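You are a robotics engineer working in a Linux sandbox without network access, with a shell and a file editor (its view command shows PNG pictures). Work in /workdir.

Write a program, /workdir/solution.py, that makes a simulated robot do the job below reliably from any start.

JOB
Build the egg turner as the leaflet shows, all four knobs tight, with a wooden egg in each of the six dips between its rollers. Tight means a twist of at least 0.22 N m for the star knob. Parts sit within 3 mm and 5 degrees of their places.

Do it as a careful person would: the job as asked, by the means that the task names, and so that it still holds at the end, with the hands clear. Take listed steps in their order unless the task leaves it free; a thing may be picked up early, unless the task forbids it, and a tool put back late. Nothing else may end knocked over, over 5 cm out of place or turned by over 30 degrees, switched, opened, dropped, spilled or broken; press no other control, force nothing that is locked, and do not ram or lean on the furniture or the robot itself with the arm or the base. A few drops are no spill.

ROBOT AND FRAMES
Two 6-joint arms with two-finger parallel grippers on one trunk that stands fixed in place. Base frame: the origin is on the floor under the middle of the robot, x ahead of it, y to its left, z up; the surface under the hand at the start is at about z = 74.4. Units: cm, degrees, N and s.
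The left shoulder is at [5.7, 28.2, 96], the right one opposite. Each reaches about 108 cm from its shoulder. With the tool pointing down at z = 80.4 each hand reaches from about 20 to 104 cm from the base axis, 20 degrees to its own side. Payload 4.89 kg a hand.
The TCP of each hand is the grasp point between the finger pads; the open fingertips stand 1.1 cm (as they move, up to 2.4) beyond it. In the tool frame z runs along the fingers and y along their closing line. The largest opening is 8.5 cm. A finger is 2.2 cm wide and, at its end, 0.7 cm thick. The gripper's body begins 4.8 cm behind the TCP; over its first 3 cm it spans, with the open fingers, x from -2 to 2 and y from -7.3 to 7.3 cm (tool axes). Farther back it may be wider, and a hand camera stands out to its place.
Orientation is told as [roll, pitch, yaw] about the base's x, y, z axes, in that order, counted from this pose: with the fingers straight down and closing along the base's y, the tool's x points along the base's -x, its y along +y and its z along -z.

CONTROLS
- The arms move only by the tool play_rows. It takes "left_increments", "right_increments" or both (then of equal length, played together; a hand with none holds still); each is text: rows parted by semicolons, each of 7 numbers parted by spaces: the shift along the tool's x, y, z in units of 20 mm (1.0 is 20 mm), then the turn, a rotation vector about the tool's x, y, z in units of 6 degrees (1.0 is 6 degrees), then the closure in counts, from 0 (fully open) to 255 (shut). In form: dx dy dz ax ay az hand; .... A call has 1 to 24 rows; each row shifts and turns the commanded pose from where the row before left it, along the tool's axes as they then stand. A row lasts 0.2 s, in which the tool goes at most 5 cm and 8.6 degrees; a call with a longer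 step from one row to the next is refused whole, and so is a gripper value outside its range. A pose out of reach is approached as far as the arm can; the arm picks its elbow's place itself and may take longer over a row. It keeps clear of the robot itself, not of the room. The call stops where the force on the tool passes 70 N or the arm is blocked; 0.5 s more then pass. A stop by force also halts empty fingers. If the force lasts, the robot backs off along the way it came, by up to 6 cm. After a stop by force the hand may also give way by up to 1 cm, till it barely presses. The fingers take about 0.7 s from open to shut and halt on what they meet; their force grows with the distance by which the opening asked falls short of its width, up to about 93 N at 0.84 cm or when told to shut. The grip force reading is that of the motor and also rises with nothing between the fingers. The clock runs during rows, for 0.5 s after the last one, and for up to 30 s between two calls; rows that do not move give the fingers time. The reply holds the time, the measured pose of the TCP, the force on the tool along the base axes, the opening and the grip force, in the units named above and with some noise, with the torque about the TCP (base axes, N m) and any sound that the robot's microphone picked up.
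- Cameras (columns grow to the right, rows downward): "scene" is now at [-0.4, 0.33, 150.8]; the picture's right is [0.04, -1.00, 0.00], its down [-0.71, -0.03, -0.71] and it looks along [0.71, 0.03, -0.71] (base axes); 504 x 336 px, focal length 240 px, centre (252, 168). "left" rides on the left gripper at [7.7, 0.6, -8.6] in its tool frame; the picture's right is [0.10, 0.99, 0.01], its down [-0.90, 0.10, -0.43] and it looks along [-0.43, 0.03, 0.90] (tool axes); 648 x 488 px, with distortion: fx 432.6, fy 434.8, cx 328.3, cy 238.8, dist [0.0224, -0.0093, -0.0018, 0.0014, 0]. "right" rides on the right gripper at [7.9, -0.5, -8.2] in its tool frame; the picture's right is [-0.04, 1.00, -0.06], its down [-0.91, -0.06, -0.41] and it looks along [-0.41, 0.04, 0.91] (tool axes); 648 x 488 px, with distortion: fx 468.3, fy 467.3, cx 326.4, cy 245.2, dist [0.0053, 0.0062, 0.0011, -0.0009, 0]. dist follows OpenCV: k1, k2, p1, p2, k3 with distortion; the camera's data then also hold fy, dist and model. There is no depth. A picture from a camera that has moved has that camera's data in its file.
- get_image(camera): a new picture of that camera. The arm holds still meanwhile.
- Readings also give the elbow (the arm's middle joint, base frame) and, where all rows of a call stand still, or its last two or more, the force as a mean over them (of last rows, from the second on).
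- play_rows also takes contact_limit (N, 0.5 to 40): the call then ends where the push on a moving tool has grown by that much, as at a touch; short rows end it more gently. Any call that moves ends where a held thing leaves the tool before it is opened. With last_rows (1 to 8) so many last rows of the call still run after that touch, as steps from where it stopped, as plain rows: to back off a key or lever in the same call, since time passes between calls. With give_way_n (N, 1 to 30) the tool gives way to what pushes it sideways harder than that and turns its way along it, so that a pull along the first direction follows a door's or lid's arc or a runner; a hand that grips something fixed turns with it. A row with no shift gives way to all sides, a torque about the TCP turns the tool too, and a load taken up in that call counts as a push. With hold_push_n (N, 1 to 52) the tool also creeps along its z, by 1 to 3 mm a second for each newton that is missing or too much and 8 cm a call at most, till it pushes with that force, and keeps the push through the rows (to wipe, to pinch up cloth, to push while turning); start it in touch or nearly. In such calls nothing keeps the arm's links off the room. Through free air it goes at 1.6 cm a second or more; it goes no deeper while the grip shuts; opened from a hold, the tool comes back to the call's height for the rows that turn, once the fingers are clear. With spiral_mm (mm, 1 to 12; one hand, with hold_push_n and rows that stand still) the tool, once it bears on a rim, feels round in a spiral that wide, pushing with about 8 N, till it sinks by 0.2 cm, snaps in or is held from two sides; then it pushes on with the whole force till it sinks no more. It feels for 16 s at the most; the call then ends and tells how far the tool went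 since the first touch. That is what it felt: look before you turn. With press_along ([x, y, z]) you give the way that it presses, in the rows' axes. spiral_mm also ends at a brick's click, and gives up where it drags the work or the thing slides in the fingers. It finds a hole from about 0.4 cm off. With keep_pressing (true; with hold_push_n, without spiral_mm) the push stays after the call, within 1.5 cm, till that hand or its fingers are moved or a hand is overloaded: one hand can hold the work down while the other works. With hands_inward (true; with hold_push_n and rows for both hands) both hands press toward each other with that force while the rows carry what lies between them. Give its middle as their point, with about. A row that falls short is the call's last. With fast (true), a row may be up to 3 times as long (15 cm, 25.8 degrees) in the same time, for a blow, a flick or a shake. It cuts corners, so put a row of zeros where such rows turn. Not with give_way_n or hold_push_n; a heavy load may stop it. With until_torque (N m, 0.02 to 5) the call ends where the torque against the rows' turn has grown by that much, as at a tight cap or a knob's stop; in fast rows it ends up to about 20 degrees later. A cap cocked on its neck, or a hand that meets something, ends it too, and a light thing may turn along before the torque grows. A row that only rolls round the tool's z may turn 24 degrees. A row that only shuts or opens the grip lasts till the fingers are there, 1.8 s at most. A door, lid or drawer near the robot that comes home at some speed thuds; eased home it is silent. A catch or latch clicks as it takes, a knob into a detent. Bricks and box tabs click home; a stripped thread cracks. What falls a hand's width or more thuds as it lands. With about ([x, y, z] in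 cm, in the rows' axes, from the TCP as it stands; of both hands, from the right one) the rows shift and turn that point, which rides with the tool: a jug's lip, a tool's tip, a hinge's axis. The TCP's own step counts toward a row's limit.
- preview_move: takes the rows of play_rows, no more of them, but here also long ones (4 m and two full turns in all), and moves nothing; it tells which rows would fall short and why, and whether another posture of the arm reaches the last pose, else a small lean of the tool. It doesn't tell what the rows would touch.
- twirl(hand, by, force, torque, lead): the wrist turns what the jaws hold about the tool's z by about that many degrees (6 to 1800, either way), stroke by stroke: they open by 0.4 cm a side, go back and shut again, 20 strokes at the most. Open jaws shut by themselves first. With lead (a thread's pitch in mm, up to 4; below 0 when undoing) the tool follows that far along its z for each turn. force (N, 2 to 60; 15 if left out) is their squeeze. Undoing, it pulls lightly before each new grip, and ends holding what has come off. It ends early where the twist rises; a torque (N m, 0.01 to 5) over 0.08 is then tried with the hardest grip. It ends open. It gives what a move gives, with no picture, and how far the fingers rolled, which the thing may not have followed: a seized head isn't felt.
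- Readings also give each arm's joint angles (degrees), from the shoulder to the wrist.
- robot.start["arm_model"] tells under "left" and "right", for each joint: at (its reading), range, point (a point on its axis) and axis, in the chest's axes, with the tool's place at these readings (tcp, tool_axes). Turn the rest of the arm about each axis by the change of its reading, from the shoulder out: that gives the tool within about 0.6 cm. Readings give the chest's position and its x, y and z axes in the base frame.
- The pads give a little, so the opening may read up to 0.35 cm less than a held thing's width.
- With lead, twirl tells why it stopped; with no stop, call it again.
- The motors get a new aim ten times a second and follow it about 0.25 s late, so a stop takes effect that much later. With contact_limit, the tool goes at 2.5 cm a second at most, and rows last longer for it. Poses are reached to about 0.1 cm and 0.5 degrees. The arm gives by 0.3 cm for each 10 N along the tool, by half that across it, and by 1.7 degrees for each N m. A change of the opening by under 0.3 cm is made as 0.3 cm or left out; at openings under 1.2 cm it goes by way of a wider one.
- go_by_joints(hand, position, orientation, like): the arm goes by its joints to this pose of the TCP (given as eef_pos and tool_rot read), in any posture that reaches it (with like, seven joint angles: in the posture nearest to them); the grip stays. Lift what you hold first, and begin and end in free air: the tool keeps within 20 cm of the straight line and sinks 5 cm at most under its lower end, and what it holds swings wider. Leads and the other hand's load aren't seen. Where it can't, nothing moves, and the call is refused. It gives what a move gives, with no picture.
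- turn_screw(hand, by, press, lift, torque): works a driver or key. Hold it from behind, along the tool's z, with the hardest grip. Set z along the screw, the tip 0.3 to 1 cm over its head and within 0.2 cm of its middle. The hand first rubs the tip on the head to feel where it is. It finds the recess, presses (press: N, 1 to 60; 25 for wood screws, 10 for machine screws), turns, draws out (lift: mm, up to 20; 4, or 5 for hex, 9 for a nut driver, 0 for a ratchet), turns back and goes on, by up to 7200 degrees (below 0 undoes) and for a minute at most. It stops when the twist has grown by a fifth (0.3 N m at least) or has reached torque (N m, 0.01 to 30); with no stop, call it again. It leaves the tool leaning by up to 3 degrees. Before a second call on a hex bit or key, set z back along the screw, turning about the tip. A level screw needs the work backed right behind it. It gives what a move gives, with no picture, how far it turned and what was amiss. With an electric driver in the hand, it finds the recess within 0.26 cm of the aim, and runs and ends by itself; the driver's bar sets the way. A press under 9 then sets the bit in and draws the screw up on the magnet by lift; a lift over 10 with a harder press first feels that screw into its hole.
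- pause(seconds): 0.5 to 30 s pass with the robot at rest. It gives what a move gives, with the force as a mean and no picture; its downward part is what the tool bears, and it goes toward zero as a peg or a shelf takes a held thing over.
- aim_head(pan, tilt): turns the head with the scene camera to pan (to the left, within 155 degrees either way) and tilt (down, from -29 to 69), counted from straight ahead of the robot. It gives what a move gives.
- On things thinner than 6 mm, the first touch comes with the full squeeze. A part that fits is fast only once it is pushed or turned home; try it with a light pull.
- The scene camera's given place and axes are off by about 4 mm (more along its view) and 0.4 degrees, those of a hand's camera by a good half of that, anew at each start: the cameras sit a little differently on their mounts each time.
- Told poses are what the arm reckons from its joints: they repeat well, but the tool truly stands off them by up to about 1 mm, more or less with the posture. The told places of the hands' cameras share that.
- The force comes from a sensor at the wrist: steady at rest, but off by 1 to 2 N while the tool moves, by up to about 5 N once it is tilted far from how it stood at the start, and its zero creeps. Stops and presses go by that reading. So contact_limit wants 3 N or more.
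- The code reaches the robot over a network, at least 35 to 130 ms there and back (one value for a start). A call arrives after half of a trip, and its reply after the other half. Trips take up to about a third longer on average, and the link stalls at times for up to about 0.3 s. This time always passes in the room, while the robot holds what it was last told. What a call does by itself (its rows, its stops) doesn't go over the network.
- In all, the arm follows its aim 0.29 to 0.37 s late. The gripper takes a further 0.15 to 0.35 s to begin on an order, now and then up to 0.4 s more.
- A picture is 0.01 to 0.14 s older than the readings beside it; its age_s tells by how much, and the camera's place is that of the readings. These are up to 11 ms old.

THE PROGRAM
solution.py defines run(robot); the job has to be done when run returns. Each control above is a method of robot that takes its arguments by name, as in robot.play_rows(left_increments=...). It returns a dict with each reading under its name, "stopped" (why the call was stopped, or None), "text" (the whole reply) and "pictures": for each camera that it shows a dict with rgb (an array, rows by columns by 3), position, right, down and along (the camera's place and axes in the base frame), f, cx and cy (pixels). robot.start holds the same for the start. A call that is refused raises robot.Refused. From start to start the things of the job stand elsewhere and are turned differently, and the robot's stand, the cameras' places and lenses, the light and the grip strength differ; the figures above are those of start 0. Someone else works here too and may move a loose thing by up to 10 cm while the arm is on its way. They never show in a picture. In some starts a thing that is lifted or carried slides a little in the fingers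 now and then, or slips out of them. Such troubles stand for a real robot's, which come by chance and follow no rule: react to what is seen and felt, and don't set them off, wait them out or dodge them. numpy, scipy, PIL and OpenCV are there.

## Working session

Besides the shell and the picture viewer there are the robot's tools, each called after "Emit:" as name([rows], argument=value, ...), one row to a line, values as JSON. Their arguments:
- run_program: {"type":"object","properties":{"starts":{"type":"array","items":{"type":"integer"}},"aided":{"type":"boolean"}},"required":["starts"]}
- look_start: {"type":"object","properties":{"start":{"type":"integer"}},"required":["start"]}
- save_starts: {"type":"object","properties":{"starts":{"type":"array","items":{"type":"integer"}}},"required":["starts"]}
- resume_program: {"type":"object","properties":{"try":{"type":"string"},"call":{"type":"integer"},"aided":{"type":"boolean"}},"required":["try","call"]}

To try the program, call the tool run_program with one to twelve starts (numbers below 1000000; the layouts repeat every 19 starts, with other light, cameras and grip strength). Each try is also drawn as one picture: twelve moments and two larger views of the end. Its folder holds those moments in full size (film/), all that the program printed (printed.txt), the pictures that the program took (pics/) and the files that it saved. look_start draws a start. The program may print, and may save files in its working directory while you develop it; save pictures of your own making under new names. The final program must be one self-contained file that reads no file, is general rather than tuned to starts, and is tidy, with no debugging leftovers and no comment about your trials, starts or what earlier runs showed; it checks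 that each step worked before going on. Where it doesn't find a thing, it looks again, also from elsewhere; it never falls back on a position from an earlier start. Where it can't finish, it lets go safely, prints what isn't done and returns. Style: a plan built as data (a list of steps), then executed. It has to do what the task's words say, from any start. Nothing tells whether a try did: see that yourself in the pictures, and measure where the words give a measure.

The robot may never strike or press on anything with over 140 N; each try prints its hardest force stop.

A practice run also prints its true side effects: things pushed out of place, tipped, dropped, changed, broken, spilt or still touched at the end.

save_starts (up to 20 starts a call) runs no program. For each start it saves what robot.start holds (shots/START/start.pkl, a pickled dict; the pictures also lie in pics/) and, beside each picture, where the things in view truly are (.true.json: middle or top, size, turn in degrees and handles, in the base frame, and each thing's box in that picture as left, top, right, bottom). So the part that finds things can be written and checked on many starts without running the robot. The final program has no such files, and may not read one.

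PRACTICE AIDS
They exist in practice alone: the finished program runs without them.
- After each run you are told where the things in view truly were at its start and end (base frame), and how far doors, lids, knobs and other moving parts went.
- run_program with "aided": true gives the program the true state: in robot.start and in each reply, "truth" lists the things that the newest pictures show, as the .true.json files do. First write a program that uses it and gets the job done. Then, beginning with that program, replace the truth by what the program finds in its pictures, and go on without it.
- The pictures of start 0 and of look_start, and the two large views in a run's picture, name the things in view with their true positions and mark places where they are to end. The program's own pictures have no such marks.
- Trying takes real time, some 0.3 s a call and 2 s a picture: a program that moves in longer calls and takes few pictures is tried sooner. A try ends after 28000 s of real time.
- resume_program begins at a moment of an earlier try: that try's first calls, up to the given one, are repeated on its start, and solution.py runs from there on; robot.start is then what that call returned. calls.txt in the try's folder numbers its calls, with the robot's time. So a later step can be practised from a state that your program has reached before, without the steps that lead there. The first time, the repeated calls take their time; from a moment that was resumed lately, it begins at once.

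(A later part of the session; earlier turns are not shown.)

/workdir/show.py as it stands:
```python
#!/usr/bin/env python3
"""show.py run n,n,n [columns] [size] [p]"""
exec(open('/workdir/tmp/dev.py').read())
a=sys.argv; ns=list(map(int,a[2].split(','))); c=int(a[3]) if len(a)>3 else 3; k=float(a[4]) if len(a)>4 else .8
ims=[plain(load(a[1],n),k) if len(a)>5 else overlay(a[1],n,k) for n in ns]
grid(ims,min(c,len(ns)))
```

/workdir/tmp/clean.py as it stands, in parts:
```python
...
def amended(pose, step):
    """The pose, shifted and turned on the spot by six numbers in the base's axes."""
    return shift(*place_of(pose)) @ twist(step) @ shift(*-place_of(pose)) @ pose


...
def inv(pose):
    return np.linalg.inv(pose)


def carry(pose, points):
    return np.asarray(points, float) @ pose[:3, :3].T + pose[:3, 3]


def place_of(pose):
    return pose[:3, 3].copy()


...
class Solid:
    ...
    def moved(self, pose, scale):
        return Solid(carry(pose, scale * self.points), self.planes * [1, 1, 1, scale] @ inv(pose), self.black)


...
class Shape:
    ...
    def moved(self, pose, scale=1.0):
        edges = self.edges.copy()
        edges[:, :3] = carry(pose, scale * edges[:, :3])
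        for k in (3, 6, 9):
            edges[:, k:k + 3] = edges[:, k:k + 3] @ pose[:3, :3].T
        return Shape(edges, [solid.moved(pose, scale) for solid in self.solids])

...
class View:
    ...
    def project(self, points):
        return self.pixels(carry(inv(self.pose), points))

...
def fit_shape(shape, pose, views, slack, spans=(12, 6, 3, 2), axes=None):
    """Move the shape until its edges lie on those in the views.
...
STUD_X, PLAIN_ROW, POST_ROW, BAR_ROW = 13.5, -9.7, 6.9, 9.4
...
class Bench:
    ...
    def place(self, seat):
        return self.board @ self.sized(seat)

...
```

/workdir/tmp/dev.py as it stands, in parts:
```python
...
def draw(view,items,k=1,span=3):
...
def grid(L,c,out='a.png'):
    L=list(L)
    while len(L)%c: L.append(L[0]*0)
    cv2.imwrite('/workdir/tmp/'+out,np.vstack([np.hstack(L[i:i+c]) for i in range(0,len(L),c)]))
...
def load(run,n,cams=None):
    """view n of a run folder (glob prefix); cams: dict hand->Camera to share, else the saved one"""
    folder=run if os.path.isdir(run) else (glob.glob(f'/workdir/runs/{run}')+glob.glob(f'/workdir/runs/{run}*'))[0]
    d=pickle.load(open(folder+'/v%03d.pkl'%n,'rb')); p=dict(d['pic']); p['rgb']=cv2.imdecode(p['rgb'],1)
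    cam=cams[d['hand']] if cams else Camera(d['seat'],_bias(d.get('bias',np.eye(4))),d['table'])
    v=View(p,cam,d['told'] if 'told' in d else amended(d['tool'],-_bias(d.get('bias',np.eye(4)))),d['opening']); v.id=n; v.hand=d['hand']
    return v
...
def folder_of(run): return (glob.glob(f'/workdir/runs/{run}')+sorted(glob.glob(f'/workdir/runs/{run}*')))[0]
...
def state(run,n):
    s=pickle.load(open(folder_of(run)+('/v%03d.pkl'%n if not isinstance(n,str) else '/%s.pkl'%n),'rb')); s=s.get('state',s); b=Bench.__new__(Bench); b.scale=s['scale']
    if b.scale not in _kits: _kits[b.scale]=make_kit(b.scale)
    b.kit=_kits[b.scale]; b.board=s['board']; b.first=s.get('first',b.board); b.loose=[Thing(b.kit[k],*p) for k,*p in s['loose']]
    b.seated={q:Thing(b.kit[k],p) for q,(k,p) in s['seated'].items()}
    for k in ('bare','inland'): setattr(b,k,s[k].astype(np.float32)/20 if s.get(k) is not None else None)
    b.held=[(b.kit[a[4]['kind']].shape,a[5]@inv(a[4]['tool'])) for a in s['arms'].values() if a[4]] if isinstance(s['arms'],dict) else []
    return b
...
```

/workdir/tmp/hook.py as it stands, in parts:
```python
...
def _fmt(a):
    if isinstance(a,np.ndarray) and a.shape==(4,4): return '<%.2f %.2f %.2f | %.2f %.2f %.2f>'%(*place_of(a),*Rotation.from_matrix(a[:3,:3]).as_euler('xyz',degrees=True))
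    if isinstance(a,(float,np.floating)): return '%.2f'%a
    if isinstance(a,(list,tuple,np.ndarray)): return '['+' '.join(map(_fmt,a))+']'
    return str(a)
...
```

```bash
cd /workdir && awk '{n=substr($1,2)+0; if(n>=318&&n<=348) print}' runs/042_start173/log.txt | cut -c1-170
```

```text
c318 537.8 play_ l 4 [79.88 41.62 79.55] [-0.10 -11.90 7.40] F [-0.50 -0.30 -1.10] T [0.05 -0.07 0.03] w 1.89 90.7 
c319 543.3 play_ l 23 [94.40 19.42 93.74] [0.00 -12.10 -82.10] F [-0.30 -0.10 0.00] T [0.06 -0.03 0.03] w 1.89 90.8 
c320 544.4 pause l 1 [94.43 19.42 93.74] [0.00 -12.10 -82.10] F [-0.06 -0.11 -0.52] T [0.05 -0.03 0.03] w 1.89 90.7 
c322 545.6 pause l 1 [94.43 19.42 93.74] [0.00 -12.10 -82.10] F [-0.08 -0.13 -0.51] T [0.01 0.00 0.02] w 1.89 90.9 
c324 548.0 play_ l 7 [94.87 16.58 85.19] [0.00 -12.10 -82.10] F [0.10 -0.10 -0.20] T [0.04 0.03 0.02] w 1.89 90.6 
c325 549.1 pause l 1 [94.88 16.57 85.20] [0.00 -12.10 -82.10] F [-0.24 -0.62 -0.42] T [0.08 -0.01 0.01] w 1.89 90.7 
c327 550.3 play_ l 1 [94.84 16.69 85.50] [0.00 -12.10 -82.10] F [-0.20 -0.70 -0.90] T [0.10 -0.02 0.00] w 1.89 91.0 
c328 551.4 pause l 1 [94.84 16.69 85.50] [0.00 -12.10 -82.10] F [-0.36 -0.54 -0.78] T [0.03 -0.03 0.00] w 1.89 90.9 
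c329 553.9 play_ l 12 conta=5 [94.88 16.69 84.42] [0.00 -12.00 -82.10] F [-0.40 -0.80 1.10] T [0.19 -0.02 0.02] w 1.89 90.8 row 9 (left hand): the force on the tool chang
c330 555.5 play_ l 6 conta=10 [94.86 16.69 84.41] [0.00 -12.00 -82.10] F [-0.10 -0.20 0.80] T [-0.01 0.00 -0.01] w 1.89 90.5 row 5 (left hand): the force on the tool chan
c331 556.4 play_ l 1 [94.87 16.69 85.00] [0.00 -12.10 -82.10] F [0.00 -0.30 -0.50] T [0.05 -0.01 0.01] w 1.89 91.0 
c332 557.5 pause l 1 [94.87 16.68 84.98] [0.00 -12.10 -82.10] F [0.08 -0.60 -0.62] T [0.13 0.04 0.01] w 1.89 91.1 
c333 558.8 play_ l 3 conta=8 [94.84 16.70 85.47] [0.00 -12.00 -82.10] F [0.60 -0.30 -0.80] T [0.02 0.08 -0.02] w 1.89 90.8 
c334 560.5 play_ l 4 [94.48 19.56 94.05] [-0.10 -12.00 -81.60] F [0.10 -0.70 -0.40] T [0.12 0.02 0.00] w 1.89 90.5 
c335 561.6 pause l 1 [94.48 19.55 94.05] [0.00 -12.00 -81.60] F [-0.40 -0.52 -0.46] T [0.07 -0.04 0.01] w 1.89 91.3 
c337 562.8 pause l 1 [94.48 19.55 94.04] [0.00 -12.00 -81.60] F [-0.43 -0.54 -0.42] T [0.05 -0.06 0.01] w 1.89 90.5 
c339 565.2 play_ l 7 [94.91 16.56 85.52] [0.00 -11.50 -81.60] F [-0.30 -0.50 -0.30] T [0.11 -0.06 0.01] w 1.89 90.6 
c340 566.3 pause l 1 [94.92 16.58 85.50] [-0.10 -11.50 -81.60] F [0.05 -0.30 -0.13] T [0.05 -0.03 0.00] w 1.89 91.4 
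c342 567.4 play_ l 1 [94.92 16.58 85.49] [-0.10 -11.50 -81.60] F [0.20 0.00 0.10] T [0.04 0.01 0.00] w 1.89 90.8 
c343 568.5 pause l 1 [94.92 16.58 85.49] [-0.10 -11.50 -81.60] F [0.03 -0.28 -0.11] T [0.07 -0.03 0.01] w 1.89 90.9 
c344 570.8 play_ l 12 conta=5 [94.93 16.60 84.40] [0.00 -12.00 -81.70] F [-0.10 -0.30 0.30] T [0.07 -0.01 0.01] w 1.89 90.9 row 9 (left hand): the force on the tool chang
c345 572.4 play_ l 6 conta=10 [94.89 16.62 84.43] [0.20 -11.90 -81.70] F [-0.20 0.30 1.30] T [-0.26 -0.04 0.01] w 1.89 90.6 row 5 (left hand): the force on the tool chang
c346 573.3 play_ l 1 [94.90 16.60 84.93] [0.20 -11.30 -82.30] F [-0.10 0.20 -0.60] T [0.00 -0.02 -0.01] w 1.89 91.2 
c347 574.4 pause l 1 [94.91 16.61 84.95] [0.20 -11.30 -82.30] F [-0.14 -0.03 -0.47] T [0.01 -0.01 -0.01] w 1.89 90.6 
c348 575.7 play_ l 3 conta=8 [94.89 16.64 85.45] [0.20 -11.30 -82.30] F [-0.10 0.20 -0.80] T [-0.02 -0.02 0.00] w 1.89 90.3 
```

```bash
cd /workdir && cat > tmp/s1.py <<'E'
exec(open('/workdir/tmp/dev.py').read())
run=sys.argv[1]
for n in map(int,sys.argv[2].split(',')):
    d=pickle.load(open(folder_of(run)+'/v%03d.pkl'%n,'rb')); b=state(run,n)
    tb=[t for t in d['truth'] if 'board' in t['name']]
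    print(n,d['hand'],'board est',_fmt(b.board),'true',tb and (tb[0]['centre'],tb[0]['yaw']))
    for sh,p in b.held:
        c=carry(p,[0,0,.55*b.scale]); t=min(d['truth'],key=lambda t:np.linalg.norm(np.array(t['centre'])-c))
        print('     held est',_fmt(c),_fmt(p),'true',t['centre'],t['yaw'],t.get('tilt'),t.get('foot_top_z'),'goal',_fmt(place_of(b.place((0,PLAIN_ROW,0,0)))))
print(b.scale,d['state']['bias'],_fmt(d['seat']))
E
python3 tmp/s1.py 042_start173 61,62,63,64,65,66,67,68,69,72,98,99,100; ./show.py 042_start173 63,64,65,66 2 1.2
```

```text
61 right board est <85.73 7.99 73.99 | 0.00 0.00 97.96> true ([85.7, 8.0, 77.9], 98.0)
62 left board est <85.72 7.98 73.99 | 0.00 0.00 98.01> true ([85.7, 8.0, 77.9], 98.0)
63 left board est <85.72 7.98 73.99 | 0.00 0.00 98.01> true ([85.7, 8.0, 77.9], 98.0)
64 right board est <85.72 7.98 73.99 | 0.00 0.00 98.01> true ([85.7, 8.0, 77.9], 98.0)
     held est [95.39 12.44 91.50] <95.39 12.44 90.93 | -0.05 -0.06 -82.10> true [95.3, 12.6, 91.7] -82.0 0 [91.1, 92.3] goal [95.78 9.40 73.99]
65 left board est <85.72 7.98 73.99 | 0.00 0.00 98.01> true ([85.7, 8.0, 77.9], 98.0)
     held est [95.39 12.44 91.51] <95.39 12.44 90.93 | -0.05 -0.10 -82.10> true [95.3, 12.6, 91.7] -82.0 0 [91.1, 92.3] goal [95.78 9.40 73.99]
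66 left board est <85.72 7.98 73.99 | 0.00 0.00 98.02> true ([85.7, 8.0, 77.9], 98.0)
     held est [95.82 9.42 83.01] <95.82 9.42 82.44 | -0.05 -0.10 -82.10> true [95.8, 9.8, 83.1] -82.0 0 [82.5, 83.7] goal [95.78 9.39 73.99]
67 right board est <85.72 7.98 73.99 | 0.00 0.00 98.02> true ([85.7, 8.0, 77.9], 98.0)
     held est [95.44 12.33 91.55] <95.44 12.33 90.98 | -0.05 0.00 -81.60> true [95.5, 12.8, 92.0] -82.0 0 [91.4, 92.5] goal [95.78 9.39 73.99]
68 left board est <85.72 7.98 73.99 | 0.00 0.00 98.02> true ([85.7, 8.0, 77.9], 98.0)
     held est [95.45 12.31 91.60] <95.45 12.31 91.02 | -0.05 -0.40 -81.60> true [95.5, 12.8, 92.0] -82.0 0 [91.4, 92.5] goal [95.78 9.39 73.99]
69 left board est <85.73 7.97 73.99 | 0.00 0.00 98.04> true ([85.7, 8.0, 77.9], 98.0)
     held est [95.89 9.35 82.99] <95.89 9.35 82.42 | -0.14 0.10 -81.62> true [95.9, 9.9, 83.3] -82.0 1 [82.6, 84.1] goal [95.79 9.39 73.99]
72 left board est <85.74 7.96 73.99 | 0.00 0.00 98.07> true ([85.7, 8.0, 77.9], 98.0)
     held est [95.78 9.30 82.94] <95.78 9.31 82.36 | -0.15 0.47 -82.22> true [95.8, 9.8, 83.3] -82.0 1 [82.6, 84.1] goal [95.79 9.38 73.99]
98 right board est <85.73 7.97 73.99 | 0.00 0.00 98.07> true ([85.7, 8.0, 77.9], 98.0)
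     held est [95.38 12.33 91.45] <95.39 12.33 90.88 | 0.15 -0.06 -81.96> true [95.3, 12.5, 91.5] -82.0 0 [90.9, 92.1] goal [95.79 9.39 73.99]
99 left board est <85.73 7.97 73.99 | 0.00 0.00 98.07> true ([85.7, 8.0, 77.9], 98.0)
     held est [95.38 12.33 91.44] <95.38 12.34 90.87 | 0.15 0.03 -81.96> true [95.3, 12.5, 91.5] -82.0 0 [90.9, 92.1] goal [95.79 9.39 73.99]
100 left board est <85.73 7.96 73.99 | 0.00 0.00 98.08> true ([85.7, 8.0, 77.9], 98.0)
     held est [95.84 9.39 83.01] <95.84 9.39 82.44 | 0.15 0.03 -81.96> true [95.8, 9.9, 83.5] -82.0 0 [82.9, 84.1] goal [95.79 9.39 73.99]
1.0470664632149682 {'right': array([0.   , 0.   , 0.   , 0.01 , 0.033, 0.   ]), 'left': array([ 0.004, -0.086, -0.043,  0.036,  0.053,  0.   ])} <0.04 0.19 -0.29 | -0.14 -0.00 -0.18>
```

View /workdir/tmp/a.png

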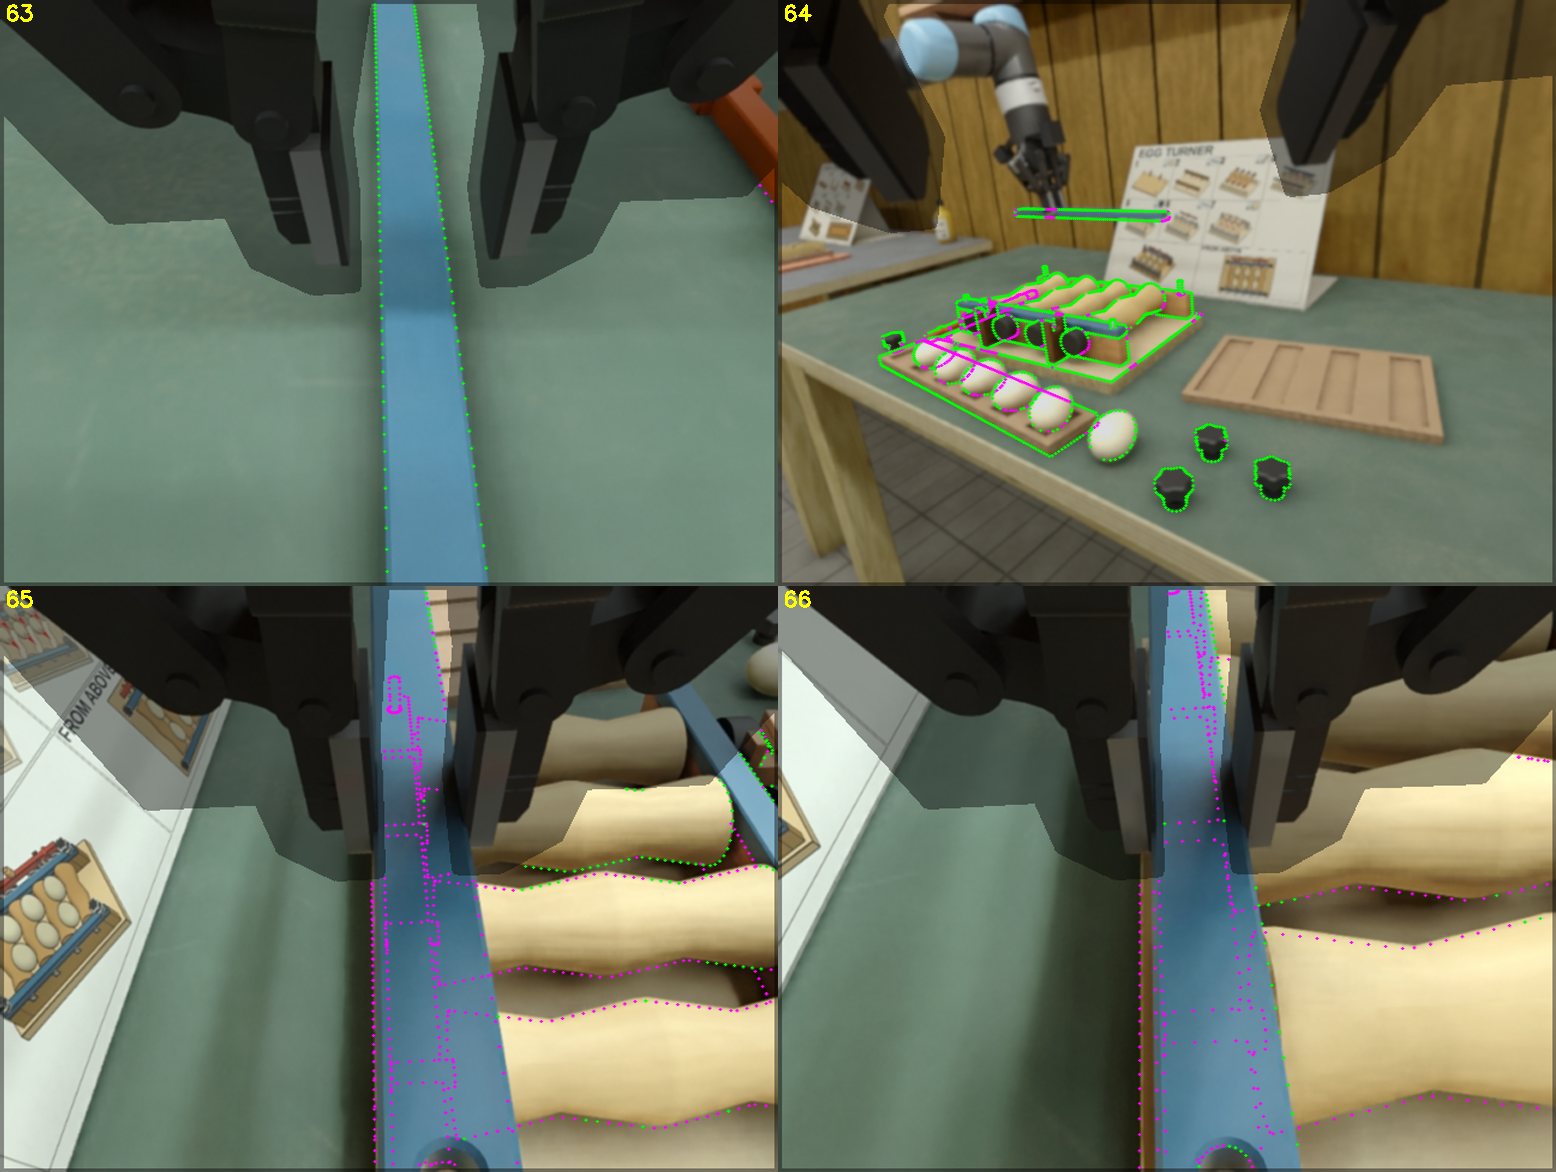

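```bash
cd /workdir && cat > tmp/s2.py <<'E'
exec(open('/workdir/tmp/dev.py').read())
ims=[]
for run,n in (('042_start173',99),('042_start173',65),('042_start174',65),('040_start155',59)):
    v=load(run,n); b=state(run,n); sh,p=b.held[0]
    tool=amended(v.tool,v.camera.bias); shape=sh.moved(inv(tool)@p)
    for slack in ((0.1,0.02,0.02,0,0,0),(0.1,0.1,0.02,0,0,0),(0.1,0.1,0.02,0,0,.5),(0.3,0.1,0.3,0,0,0),(0.3,0.1,0.3,0,2,1)):
        f=fit_shape(shape,tool,[v],slack); print(run,n,slack,'%.2f'%f.support,f.count,_fmt(inv(tool)@f.pose))
    print(_fmt(v.camera.seat),_fmt(v.mount),v.focal)
    im=draw(v,[(sh,p)],3); ims.append(im[:,850:1400])
grid(ims,4)
E
python3 tmp/s2.py
```

```text
042_start173 99 (0.1, 0.02, 0.02, 0, 0, 0) 0.73 54 <-0.15 0.00 -0.00 | -0.00 0.00 -0.00>
042_start173 99 (0.1, 0.1, 0.02, 0, 0, 0) 0.73 54 <-0.15 0.00 -0.00 | -0.00 0.00 -0.00>
042_start173 99 (0.1, 0.1, 0.02, 0, 0, 0.5) 0.55 54 <-0.18 -0.02 -0.00 | 0.00 0.00 -0.22>
042_start173 99 (0.3, 0.1, 0.3, 0, 0, 0) 0.99 57 <-0.23 -0.07 0.43 | -0.00 0.00 -0.00>
042_start173 99 (0.3, 0.1, 0.3, 0, 2, 1) 0.99 56 <-0.22 -0.06 0.39 | 0.00 -0.46 -0.08>
<0.04 0.19 -0.29 | -0.14 -0.00 -0.18> <8.06 0.53 -8.25 | -29.70 2.49 91.59> [504.6 505.5]
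042_start173 65 (0.1, 0.02, 0.02, 0, 0, 0) 0.78 53 <-0.17 -0.04 -0.01 | 0.00 0.00 0.00>
042_start173 65 (0.1, 0.1, 0.02, 0, 0, 0) 0.78 53 <-0.17 -0.05 -0.00 | 0.00 0.00 0.00>
042_start173 65 (0.1, 0.1, 0.02, 0, 0, 0.5) 0.65 53 <-0.20 -0.07 -0.00 | 0.00 0.00 -0.18>
042_start173 65 (0.3, 0.1, 0.3, 0, 0, 0) 0.95 58 <-0.24 -0.11 0.36 | 0.00 0.00 0.00>
042_start173 65 (0.3, 0.1, 0.3, 0, 2, 1) 0.97 56 <-0.23 -0.10 0.31 | 0.00 -0.55 -0.13>
<0.04 0.19 -0.29 | -0.14 -0.00 -0.18> <8.04 0.51 -8.22 | -29.65 2.43 91.62> [504.6 505.5]
042_start174 65 (0.1, 0.02, 0.02, 0, 0, 0) 0.55 70 <0.06 0.05 0.01 | 0.00 0.00 0.00>
042_start174 65 (0.1, 0.1, 0.02, 0, 0, 0) 0.60 70 <0.05 0.07 -0.01 | 0.00 0.00 0.00>
042_start174 65 (0.1, 0.1, 0.02, 0, 0, 0.5) 0.68 70 <0.05 0.05 -0.00 | 0.00 0.00 0.22>
042_start174 65 (0.3, 0.1, 0.3, 0, 0, 0) 0.68 74 <0.05 0.00 0.32 | 0.00 0.00 0.00>
042_start174 65 (0.3, 0.1, 0.3, 0, 2, 1) 0.67 73 <0.04 -0.01 0.35 | -0.00 -0.04 0.21>
<0.10 0.04 -0.24 | 0.11 0.01 0.53> <7.61 0.52 -8.03 | -27.24 -0.19 88.54> [434.1 434.5]
040_start155 59 (0.1, 0.02, 0.02, 0, 0, 0) 0.81 54 <-0.06 0.02 -0.01 | 0.00 0.00 0.00>
040_start155 59 (0.1, 0.1, 0.02, 0, 0, 0) 0.82 54 <-0.06 0.02 -0.01 | 0.00 0.00 0.00>
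040_start155 59 (0.1, 0.1, 0.02, 0, 0, 0.5) 0.81 54 <-0.05 0.01 -0.01 | -0.00 0.00 0.13>
040_start155 59 (0.3, 0.1, 0.3, 0, 0, 0) 0.84 54 <-0.06 0.03 -0.10 | 0.00 0.00 0.00>
040_start155 59 (0.3, 0.1, 0.3, 0, 2, 1) 0.84 52 <-0.05 0.02 -0.09 | -0.00 -0.06 0.05>
<-0.01 0.15 0.12 | -0.11 0.15 0.01> <7.24 0.52 -7.95 | -22.85 -0.99 84.61> [448.3 448.7]
```

View /workdir/tmp/a.png

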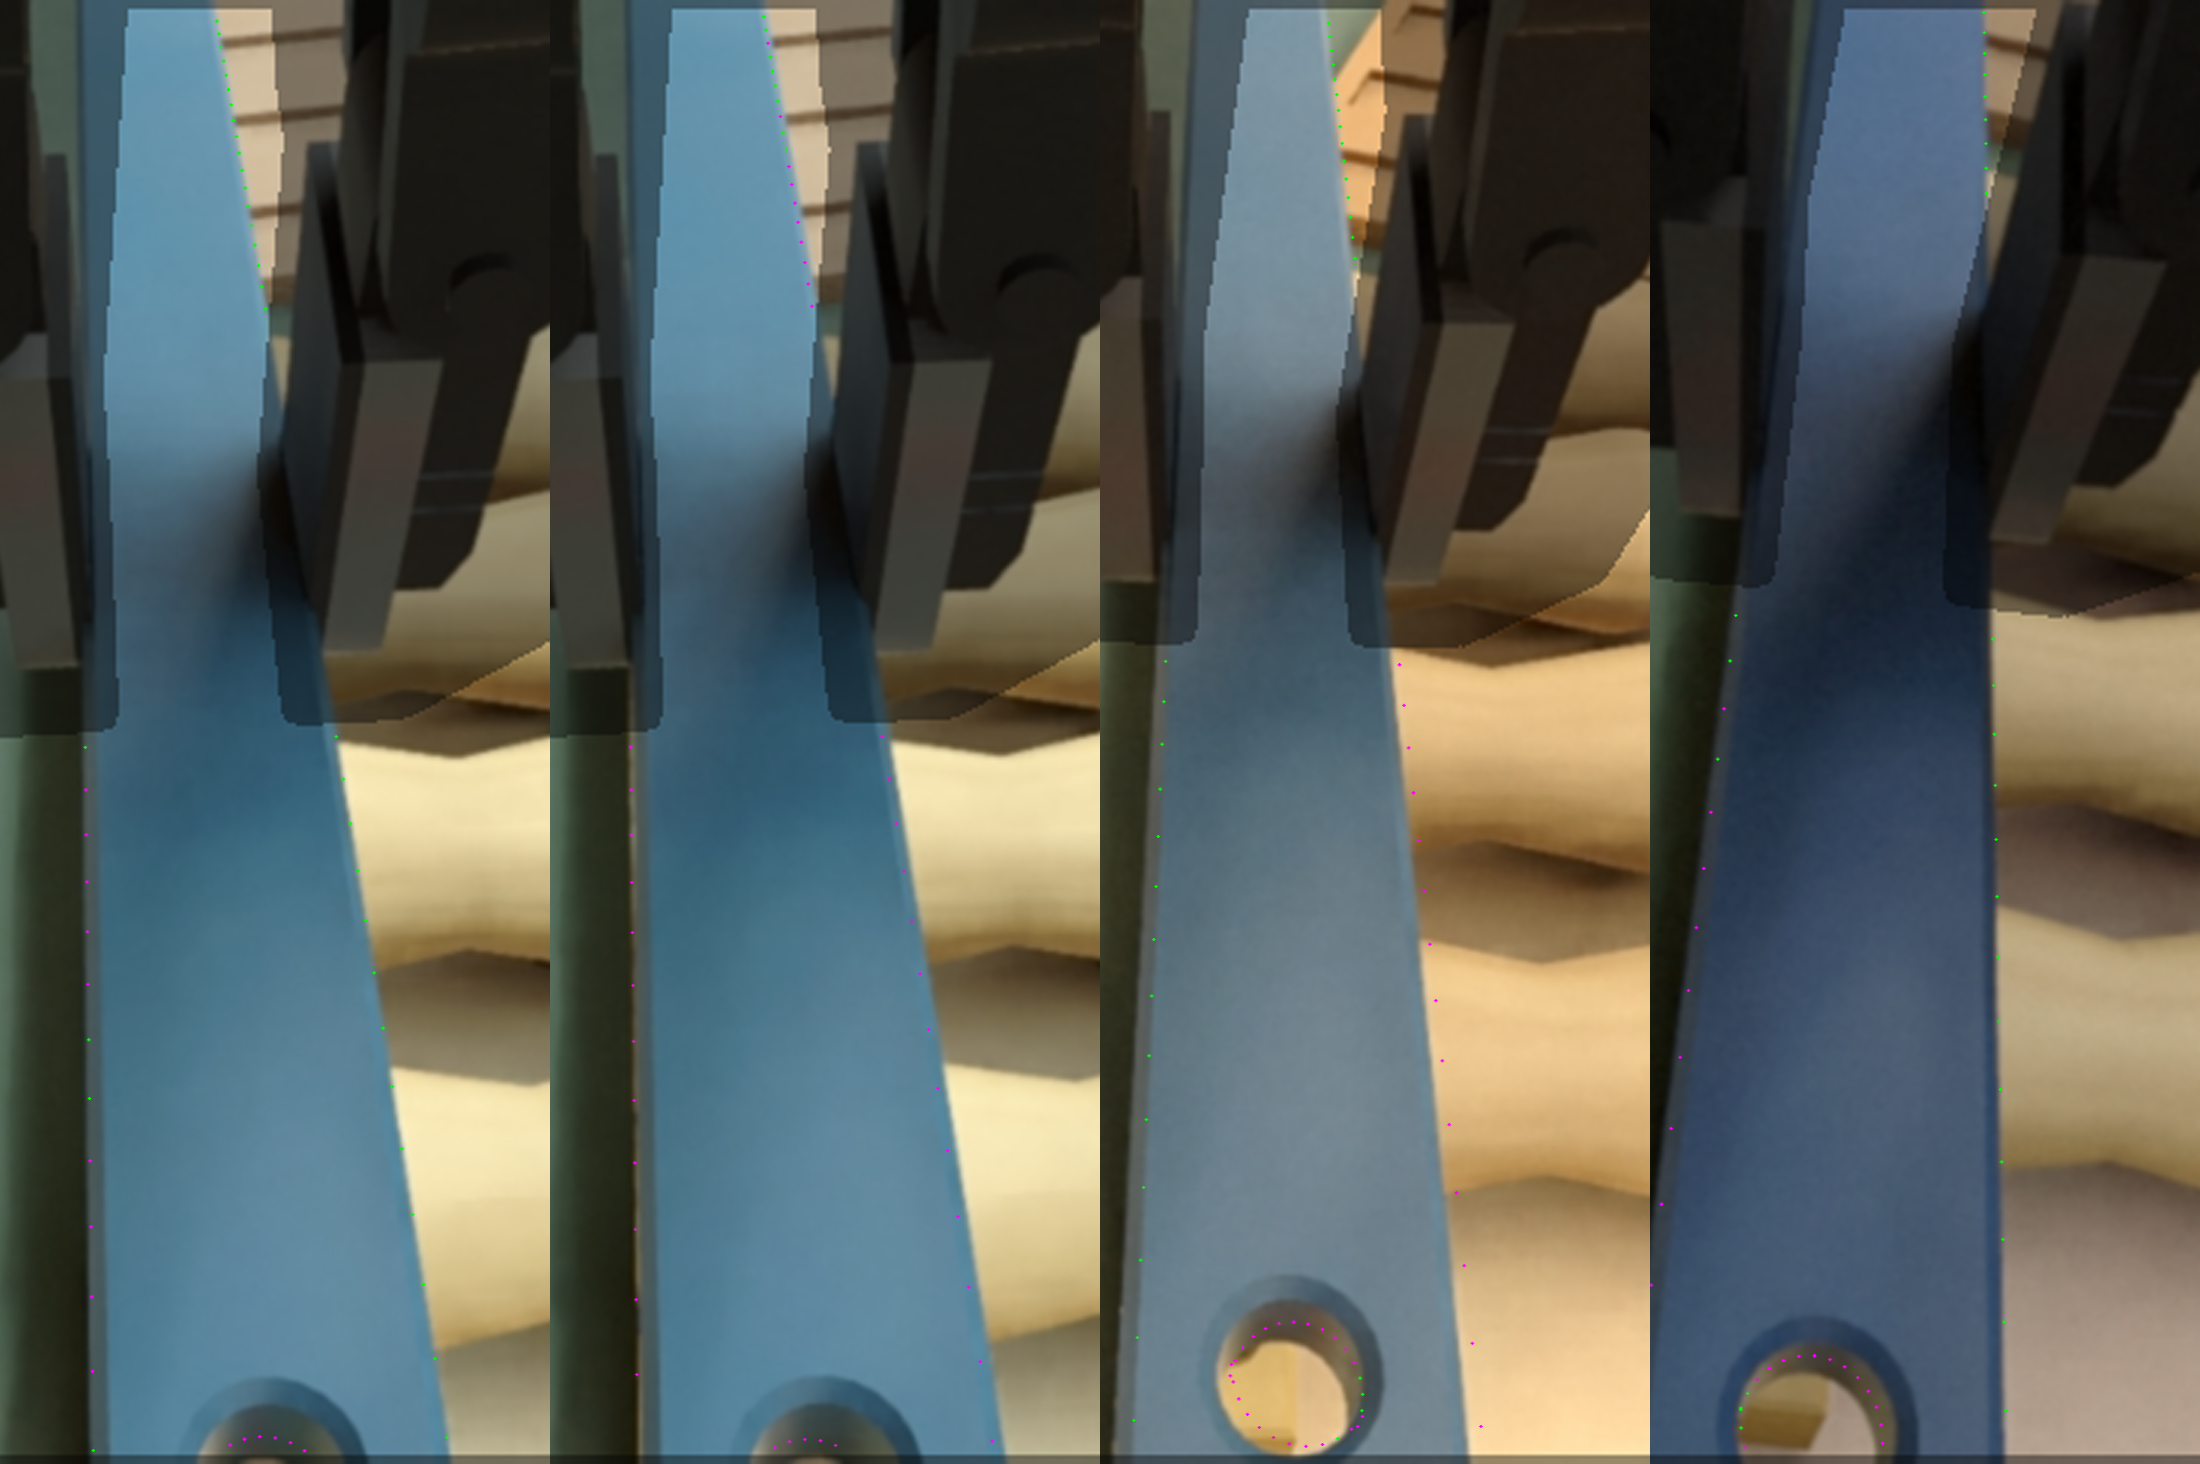

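```bash
cd /workdir && cat > tmp/s3.py <<'E'
exec(open('/workdir/tmp/dev.py').read())
# collect first-attempt in-hand sequences
out=[]
for run in sorted(glob.glob('runs/03[168]_*')+glob.glob('runs/04[02]_*')):
    L=open(run+'/printed.txt').read().split('\n')
    for i,l in enumerate(L):
        m=re.match(r'c\d+ v(\d+) hold (\w+) \[(\S+) (\S+) .*\] (\w+) <(\S+) \S+ \S+ \| (\S+) (\S+) (\S+)> \S+ None',l)
        if not m: continue
        seq=[];res=None
        for k in L[i+1:i+16]:
            if 'Setback' in k or 'CHECKPOINT' in k: break
            q=re.match(r'c\d+ v(\d+) in hand',k)
            if q: seq.append(int(q[1]))
            q=re.match(r'c\d+ v\d+ (lowered \w+|felt) (\S+)',k)
            if q: res=float(q[2]); break
        if res is not None: out.append(dict(run=run[5:],kind=m[2],seat=(float(m[3]),float(m[4])),x=float(m[6]),lean=float(m[8]),yaw=float(m[9]),n0=int(m[1]),seq=seq,res=res))
pickle.dump(out,open('tmp/seqs.pkl','wb'))
from collections import Counter
print(Counter((o['kind'],round(abs(o['x'])/6.5),o['res']>1.2) for o in out))
for o in out:
    if o['res']>1.2: print(o)
E
python3 tmp/s3.py
```

```text
Counter({('egg', 0, False): 312, ('roller', 1, False): 208, ('knob', 0, False): 177, ('rail', 2, False): 58, ('strip', 2, False): 53, ('rail', 1, False): 45, ('strip', 1, False): 45, ('bar', 0, False): 43, ('roller', 0, False): 20, ('rail', 1, True): 17, ('strip', 1, True): 13, ('strip', 2, True): 12, ('bar', 1, False): 6, ('rail', 2, True): 2, ('knob', 0, True): 2, ('bar', 2, False): 2, ('bar', 0, True): 1})
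{'run': '031_start102', 'kind': 'strip', 'seat': (0.0, -9.7), 'x': -12.83, 'lean': -12.0, 'yaw': 0.0, 'n0': 60, 'seq': [63, 64, 65], 'res': 1.63}
{'run': '031_start104', 'kind': 'rail', 'seat': (0.0, -9.7), 'x': -7.64, 'lean': 0.0, 'yaw': 0.0, 'n0': 13, 'seq': [16, 17, 18], 'res': 5.57}
{'run': '031_start105', 'kind': 'rail', 'seat': (0.0, -9.7), 'x': -7.04, 'lean': 0.0, 'yaw': 0.0, 'n0': 13, 'seq': [16, 17, 18], 'res': 5.13}
{'run': '031_start105', 'kind': 'strip', 'seat': (0.0, -9.7), 'x': -5.97, 'lean': -6.0, 'yaw': 0.0, 'n0': 49, 'seq': [52, 53, 54], 'res': 1.79}
{'run': '031_start107', 'kind': 'rail', 'seat': (0.0, -9.7), 'x': -7.23, 'lean': 0.0, 'yaw': 0.0, 'n0': 13, 'seq': [16, 17, 18], 'res': 5.46}
{'run': '031_start107', 'kind': 'rail', 'seat': (0.0, 6.9), 'x': 11.3, 'lean': -18.0, 'yaw': 180.0, 'n0': 34, 'seq': [37, 38, 39], 'res': 5.12}
{'run': '031_start107', 'kind': 'strip', 'seat': (0.0, -9.7), 'x': -6.13, 'lean': -6.0, 'yaw': 0.0, 'n0': 64, 'seq': [67, 68, 69], 'res': 1.85}
{'run': '031_start107', 'kind': 'strip', 'seat': (0.0, 6.9), 'x': -13.12, 'lean': -18.0, 'yaw': 0.0, 'n0': 70, 'seq': [73, 74, 75], 'res': 1.73}
{'run': '031_start112', 'kind': 'rail', 'seat': (0.0, -9.7), 'x': -7.91, 'lean': 0.0, 'yaw': 0.0, 'n0': 13, 'seq': [16, 17, 18], 'res': 5.62}
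{'run': '031_start99', 'kind': 'strip', 'seat': (0.0, -9.7), 'x': -6.45, 'lean': 0.0, 'yaw': 0.0, 'n0': 49, 'seq': [52, 53, 54], 'res': 1.67}
{'run': '036_start118', 'kind': 'rail', 'seat': (0.0, -9.7), 'x': 7.9, 'lean': 0.0, 'yaw': 180.0, 'n0': 13, 'seq': [16, 17, 18], 'res': 5.56}
{'run': '036_start118', 'kind': 'strip', 'seat': (0.0, -9.7), 'x': -6.44, 'lean': 0.0, 'yaw': 0.0, 'n0': 49, 'seq': [52, 53, 54], 'res': 1.93}
{'run': '036_start118', 'kind': 'knob', 'seat': (13.5, 6.9), 'x': -0.26, 'lean': -18.0, 'yaw': -60.0, 'n0': 138, 'seq': [142, 143], 'res': 3.13}
{'run': '036_start119', 'kind': 'rail', 'seat': (0.0, -9.7), 'x': -7.59, 'lean': 0.0, 'yaw': 0.0, 'n0': 13, 'seq': [16, 17, 18], 'res': 5.46}
{'run': '036_start119', 'kind': 'rail', 'seat': (0.0, -9.7), 'x': 7.59, 'lean': 0.0, 'yaw': 180.0, 'n0': 47, 'seq': [50, 51, 52], 'res': 5.6}
{'run': '036_start119', 'kind': 'rail', 'seat': (0.0, -9.7), 'x': -7.59, 'lean': 0.0, 'yaw': 0.0, 'n0': 84, 'seq': [87, 88, 89], 'res': 5.94}
{'run': '036_start119', 'kind': 'rail', 'seat': (0.0, -9.7), 'x': -7.59, 'lean': 0.0, 'yaw': 0.0, 'n0': 121, 'seq': [124, 125, 126], 'res': 5.41}
{'run': '036_start119', 'kind': 'rail', 'seat': (0.0, -9.7), 'x': 7.59, 'lean': 0.0, 'yaw': 180.0, 'n0': 158, 'seq': [161, 162, 163], 'res': 5.9}
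{'run': '036_start119', 'kind': 'rail', 'seat': (0.0, -9.7), 'x': -7.59, 'lean': 0.0, 'yaw': 0.0, 'n0': 195, 'seq': [198, 199, 200], 'res': 5.51}
{'run': '036_start119', 'kind': 'rail', 'seat': (0.0, -9.7), 'x': 7.59, 'lean': 0.0, 'yaw': 180.0, 'n0': 232, 'seq': [235, 236, 237], 'res': 5.87}
{'run': '036_start122', 'kind': 'rail', 'seat': (0.0, -9.7), 'x': 7.86, 'lean': 0.0, 'yaw': 180.0, 'n0': 13, 'seq': [16, 17, 18], 'res': 5.53}
{'run': '036_start126', 'kind': 'strip', 'seat': (0.0, 6.9), 'x': -13.18, 'lean': -18.0, 'yaw': 0.0, 'n0': 55, 'seq': [58, 59, 60], 'res': 1.65}
{'run': '036_start128', 'kind': 'knob', 'seat': (-13.5, -9.7), 'x': -0.27, 'lean': -18.0, 'yaw': -60.0, 'n0': 207, 'seq': [211, 212], 'res': 2.89}
{'run': '036_start132', 'kind': 'strip', 'seat': (0.0, 6.9), 'x': -12.02, 'lean': 0.0, 'yaw': 0.0, 'n0': 71, 'seq': [74, 75, 76], 'res': 1.57}
{'run': '038_start119', 'kind': 'rail', 'seat': (0.0, -9.7), 'x': -7.61, 'lean': 0.0, 'yaw': 0.0, 'n0': 13, 'seq': [16, 17, 18], 'res': 5.41}
{'run': '038_start129', 'kind': 'bar', 'seat': (0.0, 9.4), 'x': -0.0, 'lean': -30.0, 'yaw': -90.0, 'n0': 139, 'seq': [142, 143, 144], 'res': 1.49}
{'run': '038_start134', 'kind': 'strip', 'seat': (0.0, 6.9), 'x': 12.34, 'lean': 0.0, 'yaw': 180.0, 'n0': 55, 'seq': [58, 59, 60], 'res': 1.71}
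{'run': '038_start140', 'kind': 'strip', 'seat': (0.0, -9.7), 'x': -13.1, 'lean': -18.0, 'yaw': 0.0, 'n0': 58, 'seq': [61, 62, 63], 'res': 1.72}
{'run': '038_start142', 'kind': 'strip', 'seat': (0.0, 6.9), 'x': -13.05, 'lean': 0.0, 'yaw': 0.0, 'n0': 55, 'seq': [58, 59, 60], 'res': 1.78}
{'run': '038_start144', 'kind': 'rail', 'seat': (0.0, -9.7), 'x': 7.39, 'lean': 0.0, 'yaw': 180.0, 'n0': 13, 'seq': [16, 17, 18], 'res': 5.31}
{'run': '040_start155', 'kind': 'strip', 'seat': (0.0, -9.7), 'x': -7.17, 'lean': -12.0, 'yaw': 0.0, 'n0': 55, 'seq': [58, 59, 60], 'res': 1.91}
{'run': '040_start158', 'kind': 'rail', 'seat': (0.0, -9.7), 'x': -8.0, 'lean': 0.0, 'yaw': 0.0, 'n0': 13, 'seq': [16, 17, 18], 'res': 5.86}
{'run': '040_start158', 'kind': 'strip', 'seat': (0.0, 6.9), 'x': -13.68, 'lean': 0.0, 'yaw': 0.0, 'n0': 71, 'seq': [74, 75, 76], 'res': 1.91}
{'run': '040_start159', 'kind': 'strip', 'seat': (0.0, -9.7), 'x': -13.1, 'lean': -18.0, 'yaw': 0.0, 'n0': 70, 'seq': [73, 74, 75], 'res': 1.72}
{'run': '040_start164', 'kind': 'strip', 'seat': (0.0, 6.9), 'x': -12.93, 'lean': -12.0, 'yaw': 0.0, 'n0': 55, 'seq': [58, 59, 60], 'res': 1.64}
{'run': '040_start170', 'kind': 'rail', 'seat': (0.0, 6.9), 'x': -10.53, 'lean': 0.0, 'yaw': 0.0, 'n0': 19, 'seq': [22, 23, 24], 'res': 5.14}
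{'run': '042_start172', 'kind': 'strip', 'seat': (0.0, 6.9), 'x': 12.32, 'lean': 0.0, 'yaw': 180.0, 'n0': 55, 'seq': [58, 59, 60], 'res': 1.73}
{'run': '042_start173', 'kind': 'strip', 'seat': (0.0, -9.7), 'x': -6.96, 'lean': -12.0, 'yaw': 0.0, 'n0': 61, 'seq': [64, 65, 66], 'res': 1.7}
{'run': '042_start173', 'kind': 'strip', 'seat': (0.0, -9.7), 'x': -6.96, 'lean': -12.0, 'yaw': 0.0, 'n0': 95, 'seq': [98, 99, 100], 'res': 1.64}
{'run': '042_start173', 'kind': 'strip', 'seat': (0.0, -9.7), 'x': -6.96, 'lean': -12.0, 'yaw': 0.0, 'n0': 129, 'seq': [132, 133, 134], 'res': 1.62}
{'run': '042_start173', 'kind': 'strip', 'seat': (0.0, -9.7), 'x': -6.96, 'lean': -12.0, 'yaw': 0.0, 'n0': 163, 'seq': [166, 167, 168], 'res': 1.61}
{'run': '042_start173', 'kind': 'strip', 'seat': (0.0, -9.7), 'x': -6.96, 'lean': -12.0, 'yaw': 0.0, 'n0': 197, 'seq': [200, 201, 202], 'res': 1.52}
{'run': '042_start173', 'kind': 'strip', 'seat': (0.0, -9.7), 'x': -6.96, 'lean': -12.0, 'yaw': 0.0, 'n0': 231, 'seq': [234, 235, 236], 'res': 1.59}
{'run': '042_start173', 'kind': 'strip', 'seat': (0.0, -9.7), 'x': -6.96, 'lean': -12.0, 'yaw': 0.0, 'n0': 265, 'seq': [268, 269, 270], 'res': 1.61}
{'run': '042_start174', 'kind': 'strip', 'seat': (0.0, -9.7), 'x': -7.16, 'lean': -12.0, 'yaw': 0.0, 'n0': 61, 'seq': [64, 65, 66], 'res': 1.81}
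{'run': '042_start175', 'kind': 'rail', 'seat': (0.0, -9.7), 'x': 7.91, 'lean': 0.0, 'yaw': 180.0, 'n0': 13, 'seq': [16, 17, 18], 'res': 5.72}
{'run': '042_start178', 'kind': 'strip', 'seat': (0.0, -9.7), 'x': -12.84, 'lean': -12.0, 'yaw': 0.0, 'n0': 60, 'seq': [63, 64, 65], 'res': 1.75}
```

```bash
cd /workdir && cat > tmp/s4.py <<'E'
exec(open('/workdir/tmp/dev.py').read())
S=[o for o in pickle.load(open('tmp/seqs.pkl','rb')) if o['kind']==sys.argv[1] and o['run'][:3] in('038','040','042') and o['n0']<100 and len(o['seq'])==3]
S.sort(key=lambda o:(abs(o['x'])>10,o['res']<1.2))
ims=[]
for o in S:
    n=o['seq'][1]; v=load(o['run'],n); b=state(o['run'],o['seq'][2]); b0=state(o['run'],n)
    d=pickle.load(open(folder_of(o['run'])+'/v%03d.pkl'%o['seq'][2],'rb'))['state']; h=[a[4] for a in d['arms'].values() if a[4]][0]
    p=amended(v.tool,v.camera.bias)@inv(h['tool']); sh=b.held[0][0]
    im=draw(v,[(sh,p)],2)
    c=v.project(carry(p,[[np.sign(o['x'])*13.5*b.scale,0,(1 if o['kind']=='strip' else 3.5)*b.scale]]))[0]; c=(np.array([648,488])-c)*2
    im=cv2.getRectSubPix(im,(220,150),tuple(c)); cv2.putText(im,o['run'][-3:]+(' MISS' if o['res']>1.2 else ''),(2,14),0,.5,(0,255,255),1); ims.append(im)
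grid(ims[:72],8)
E
python3 tmp/s4.py strip
```

```text
(no output)
```

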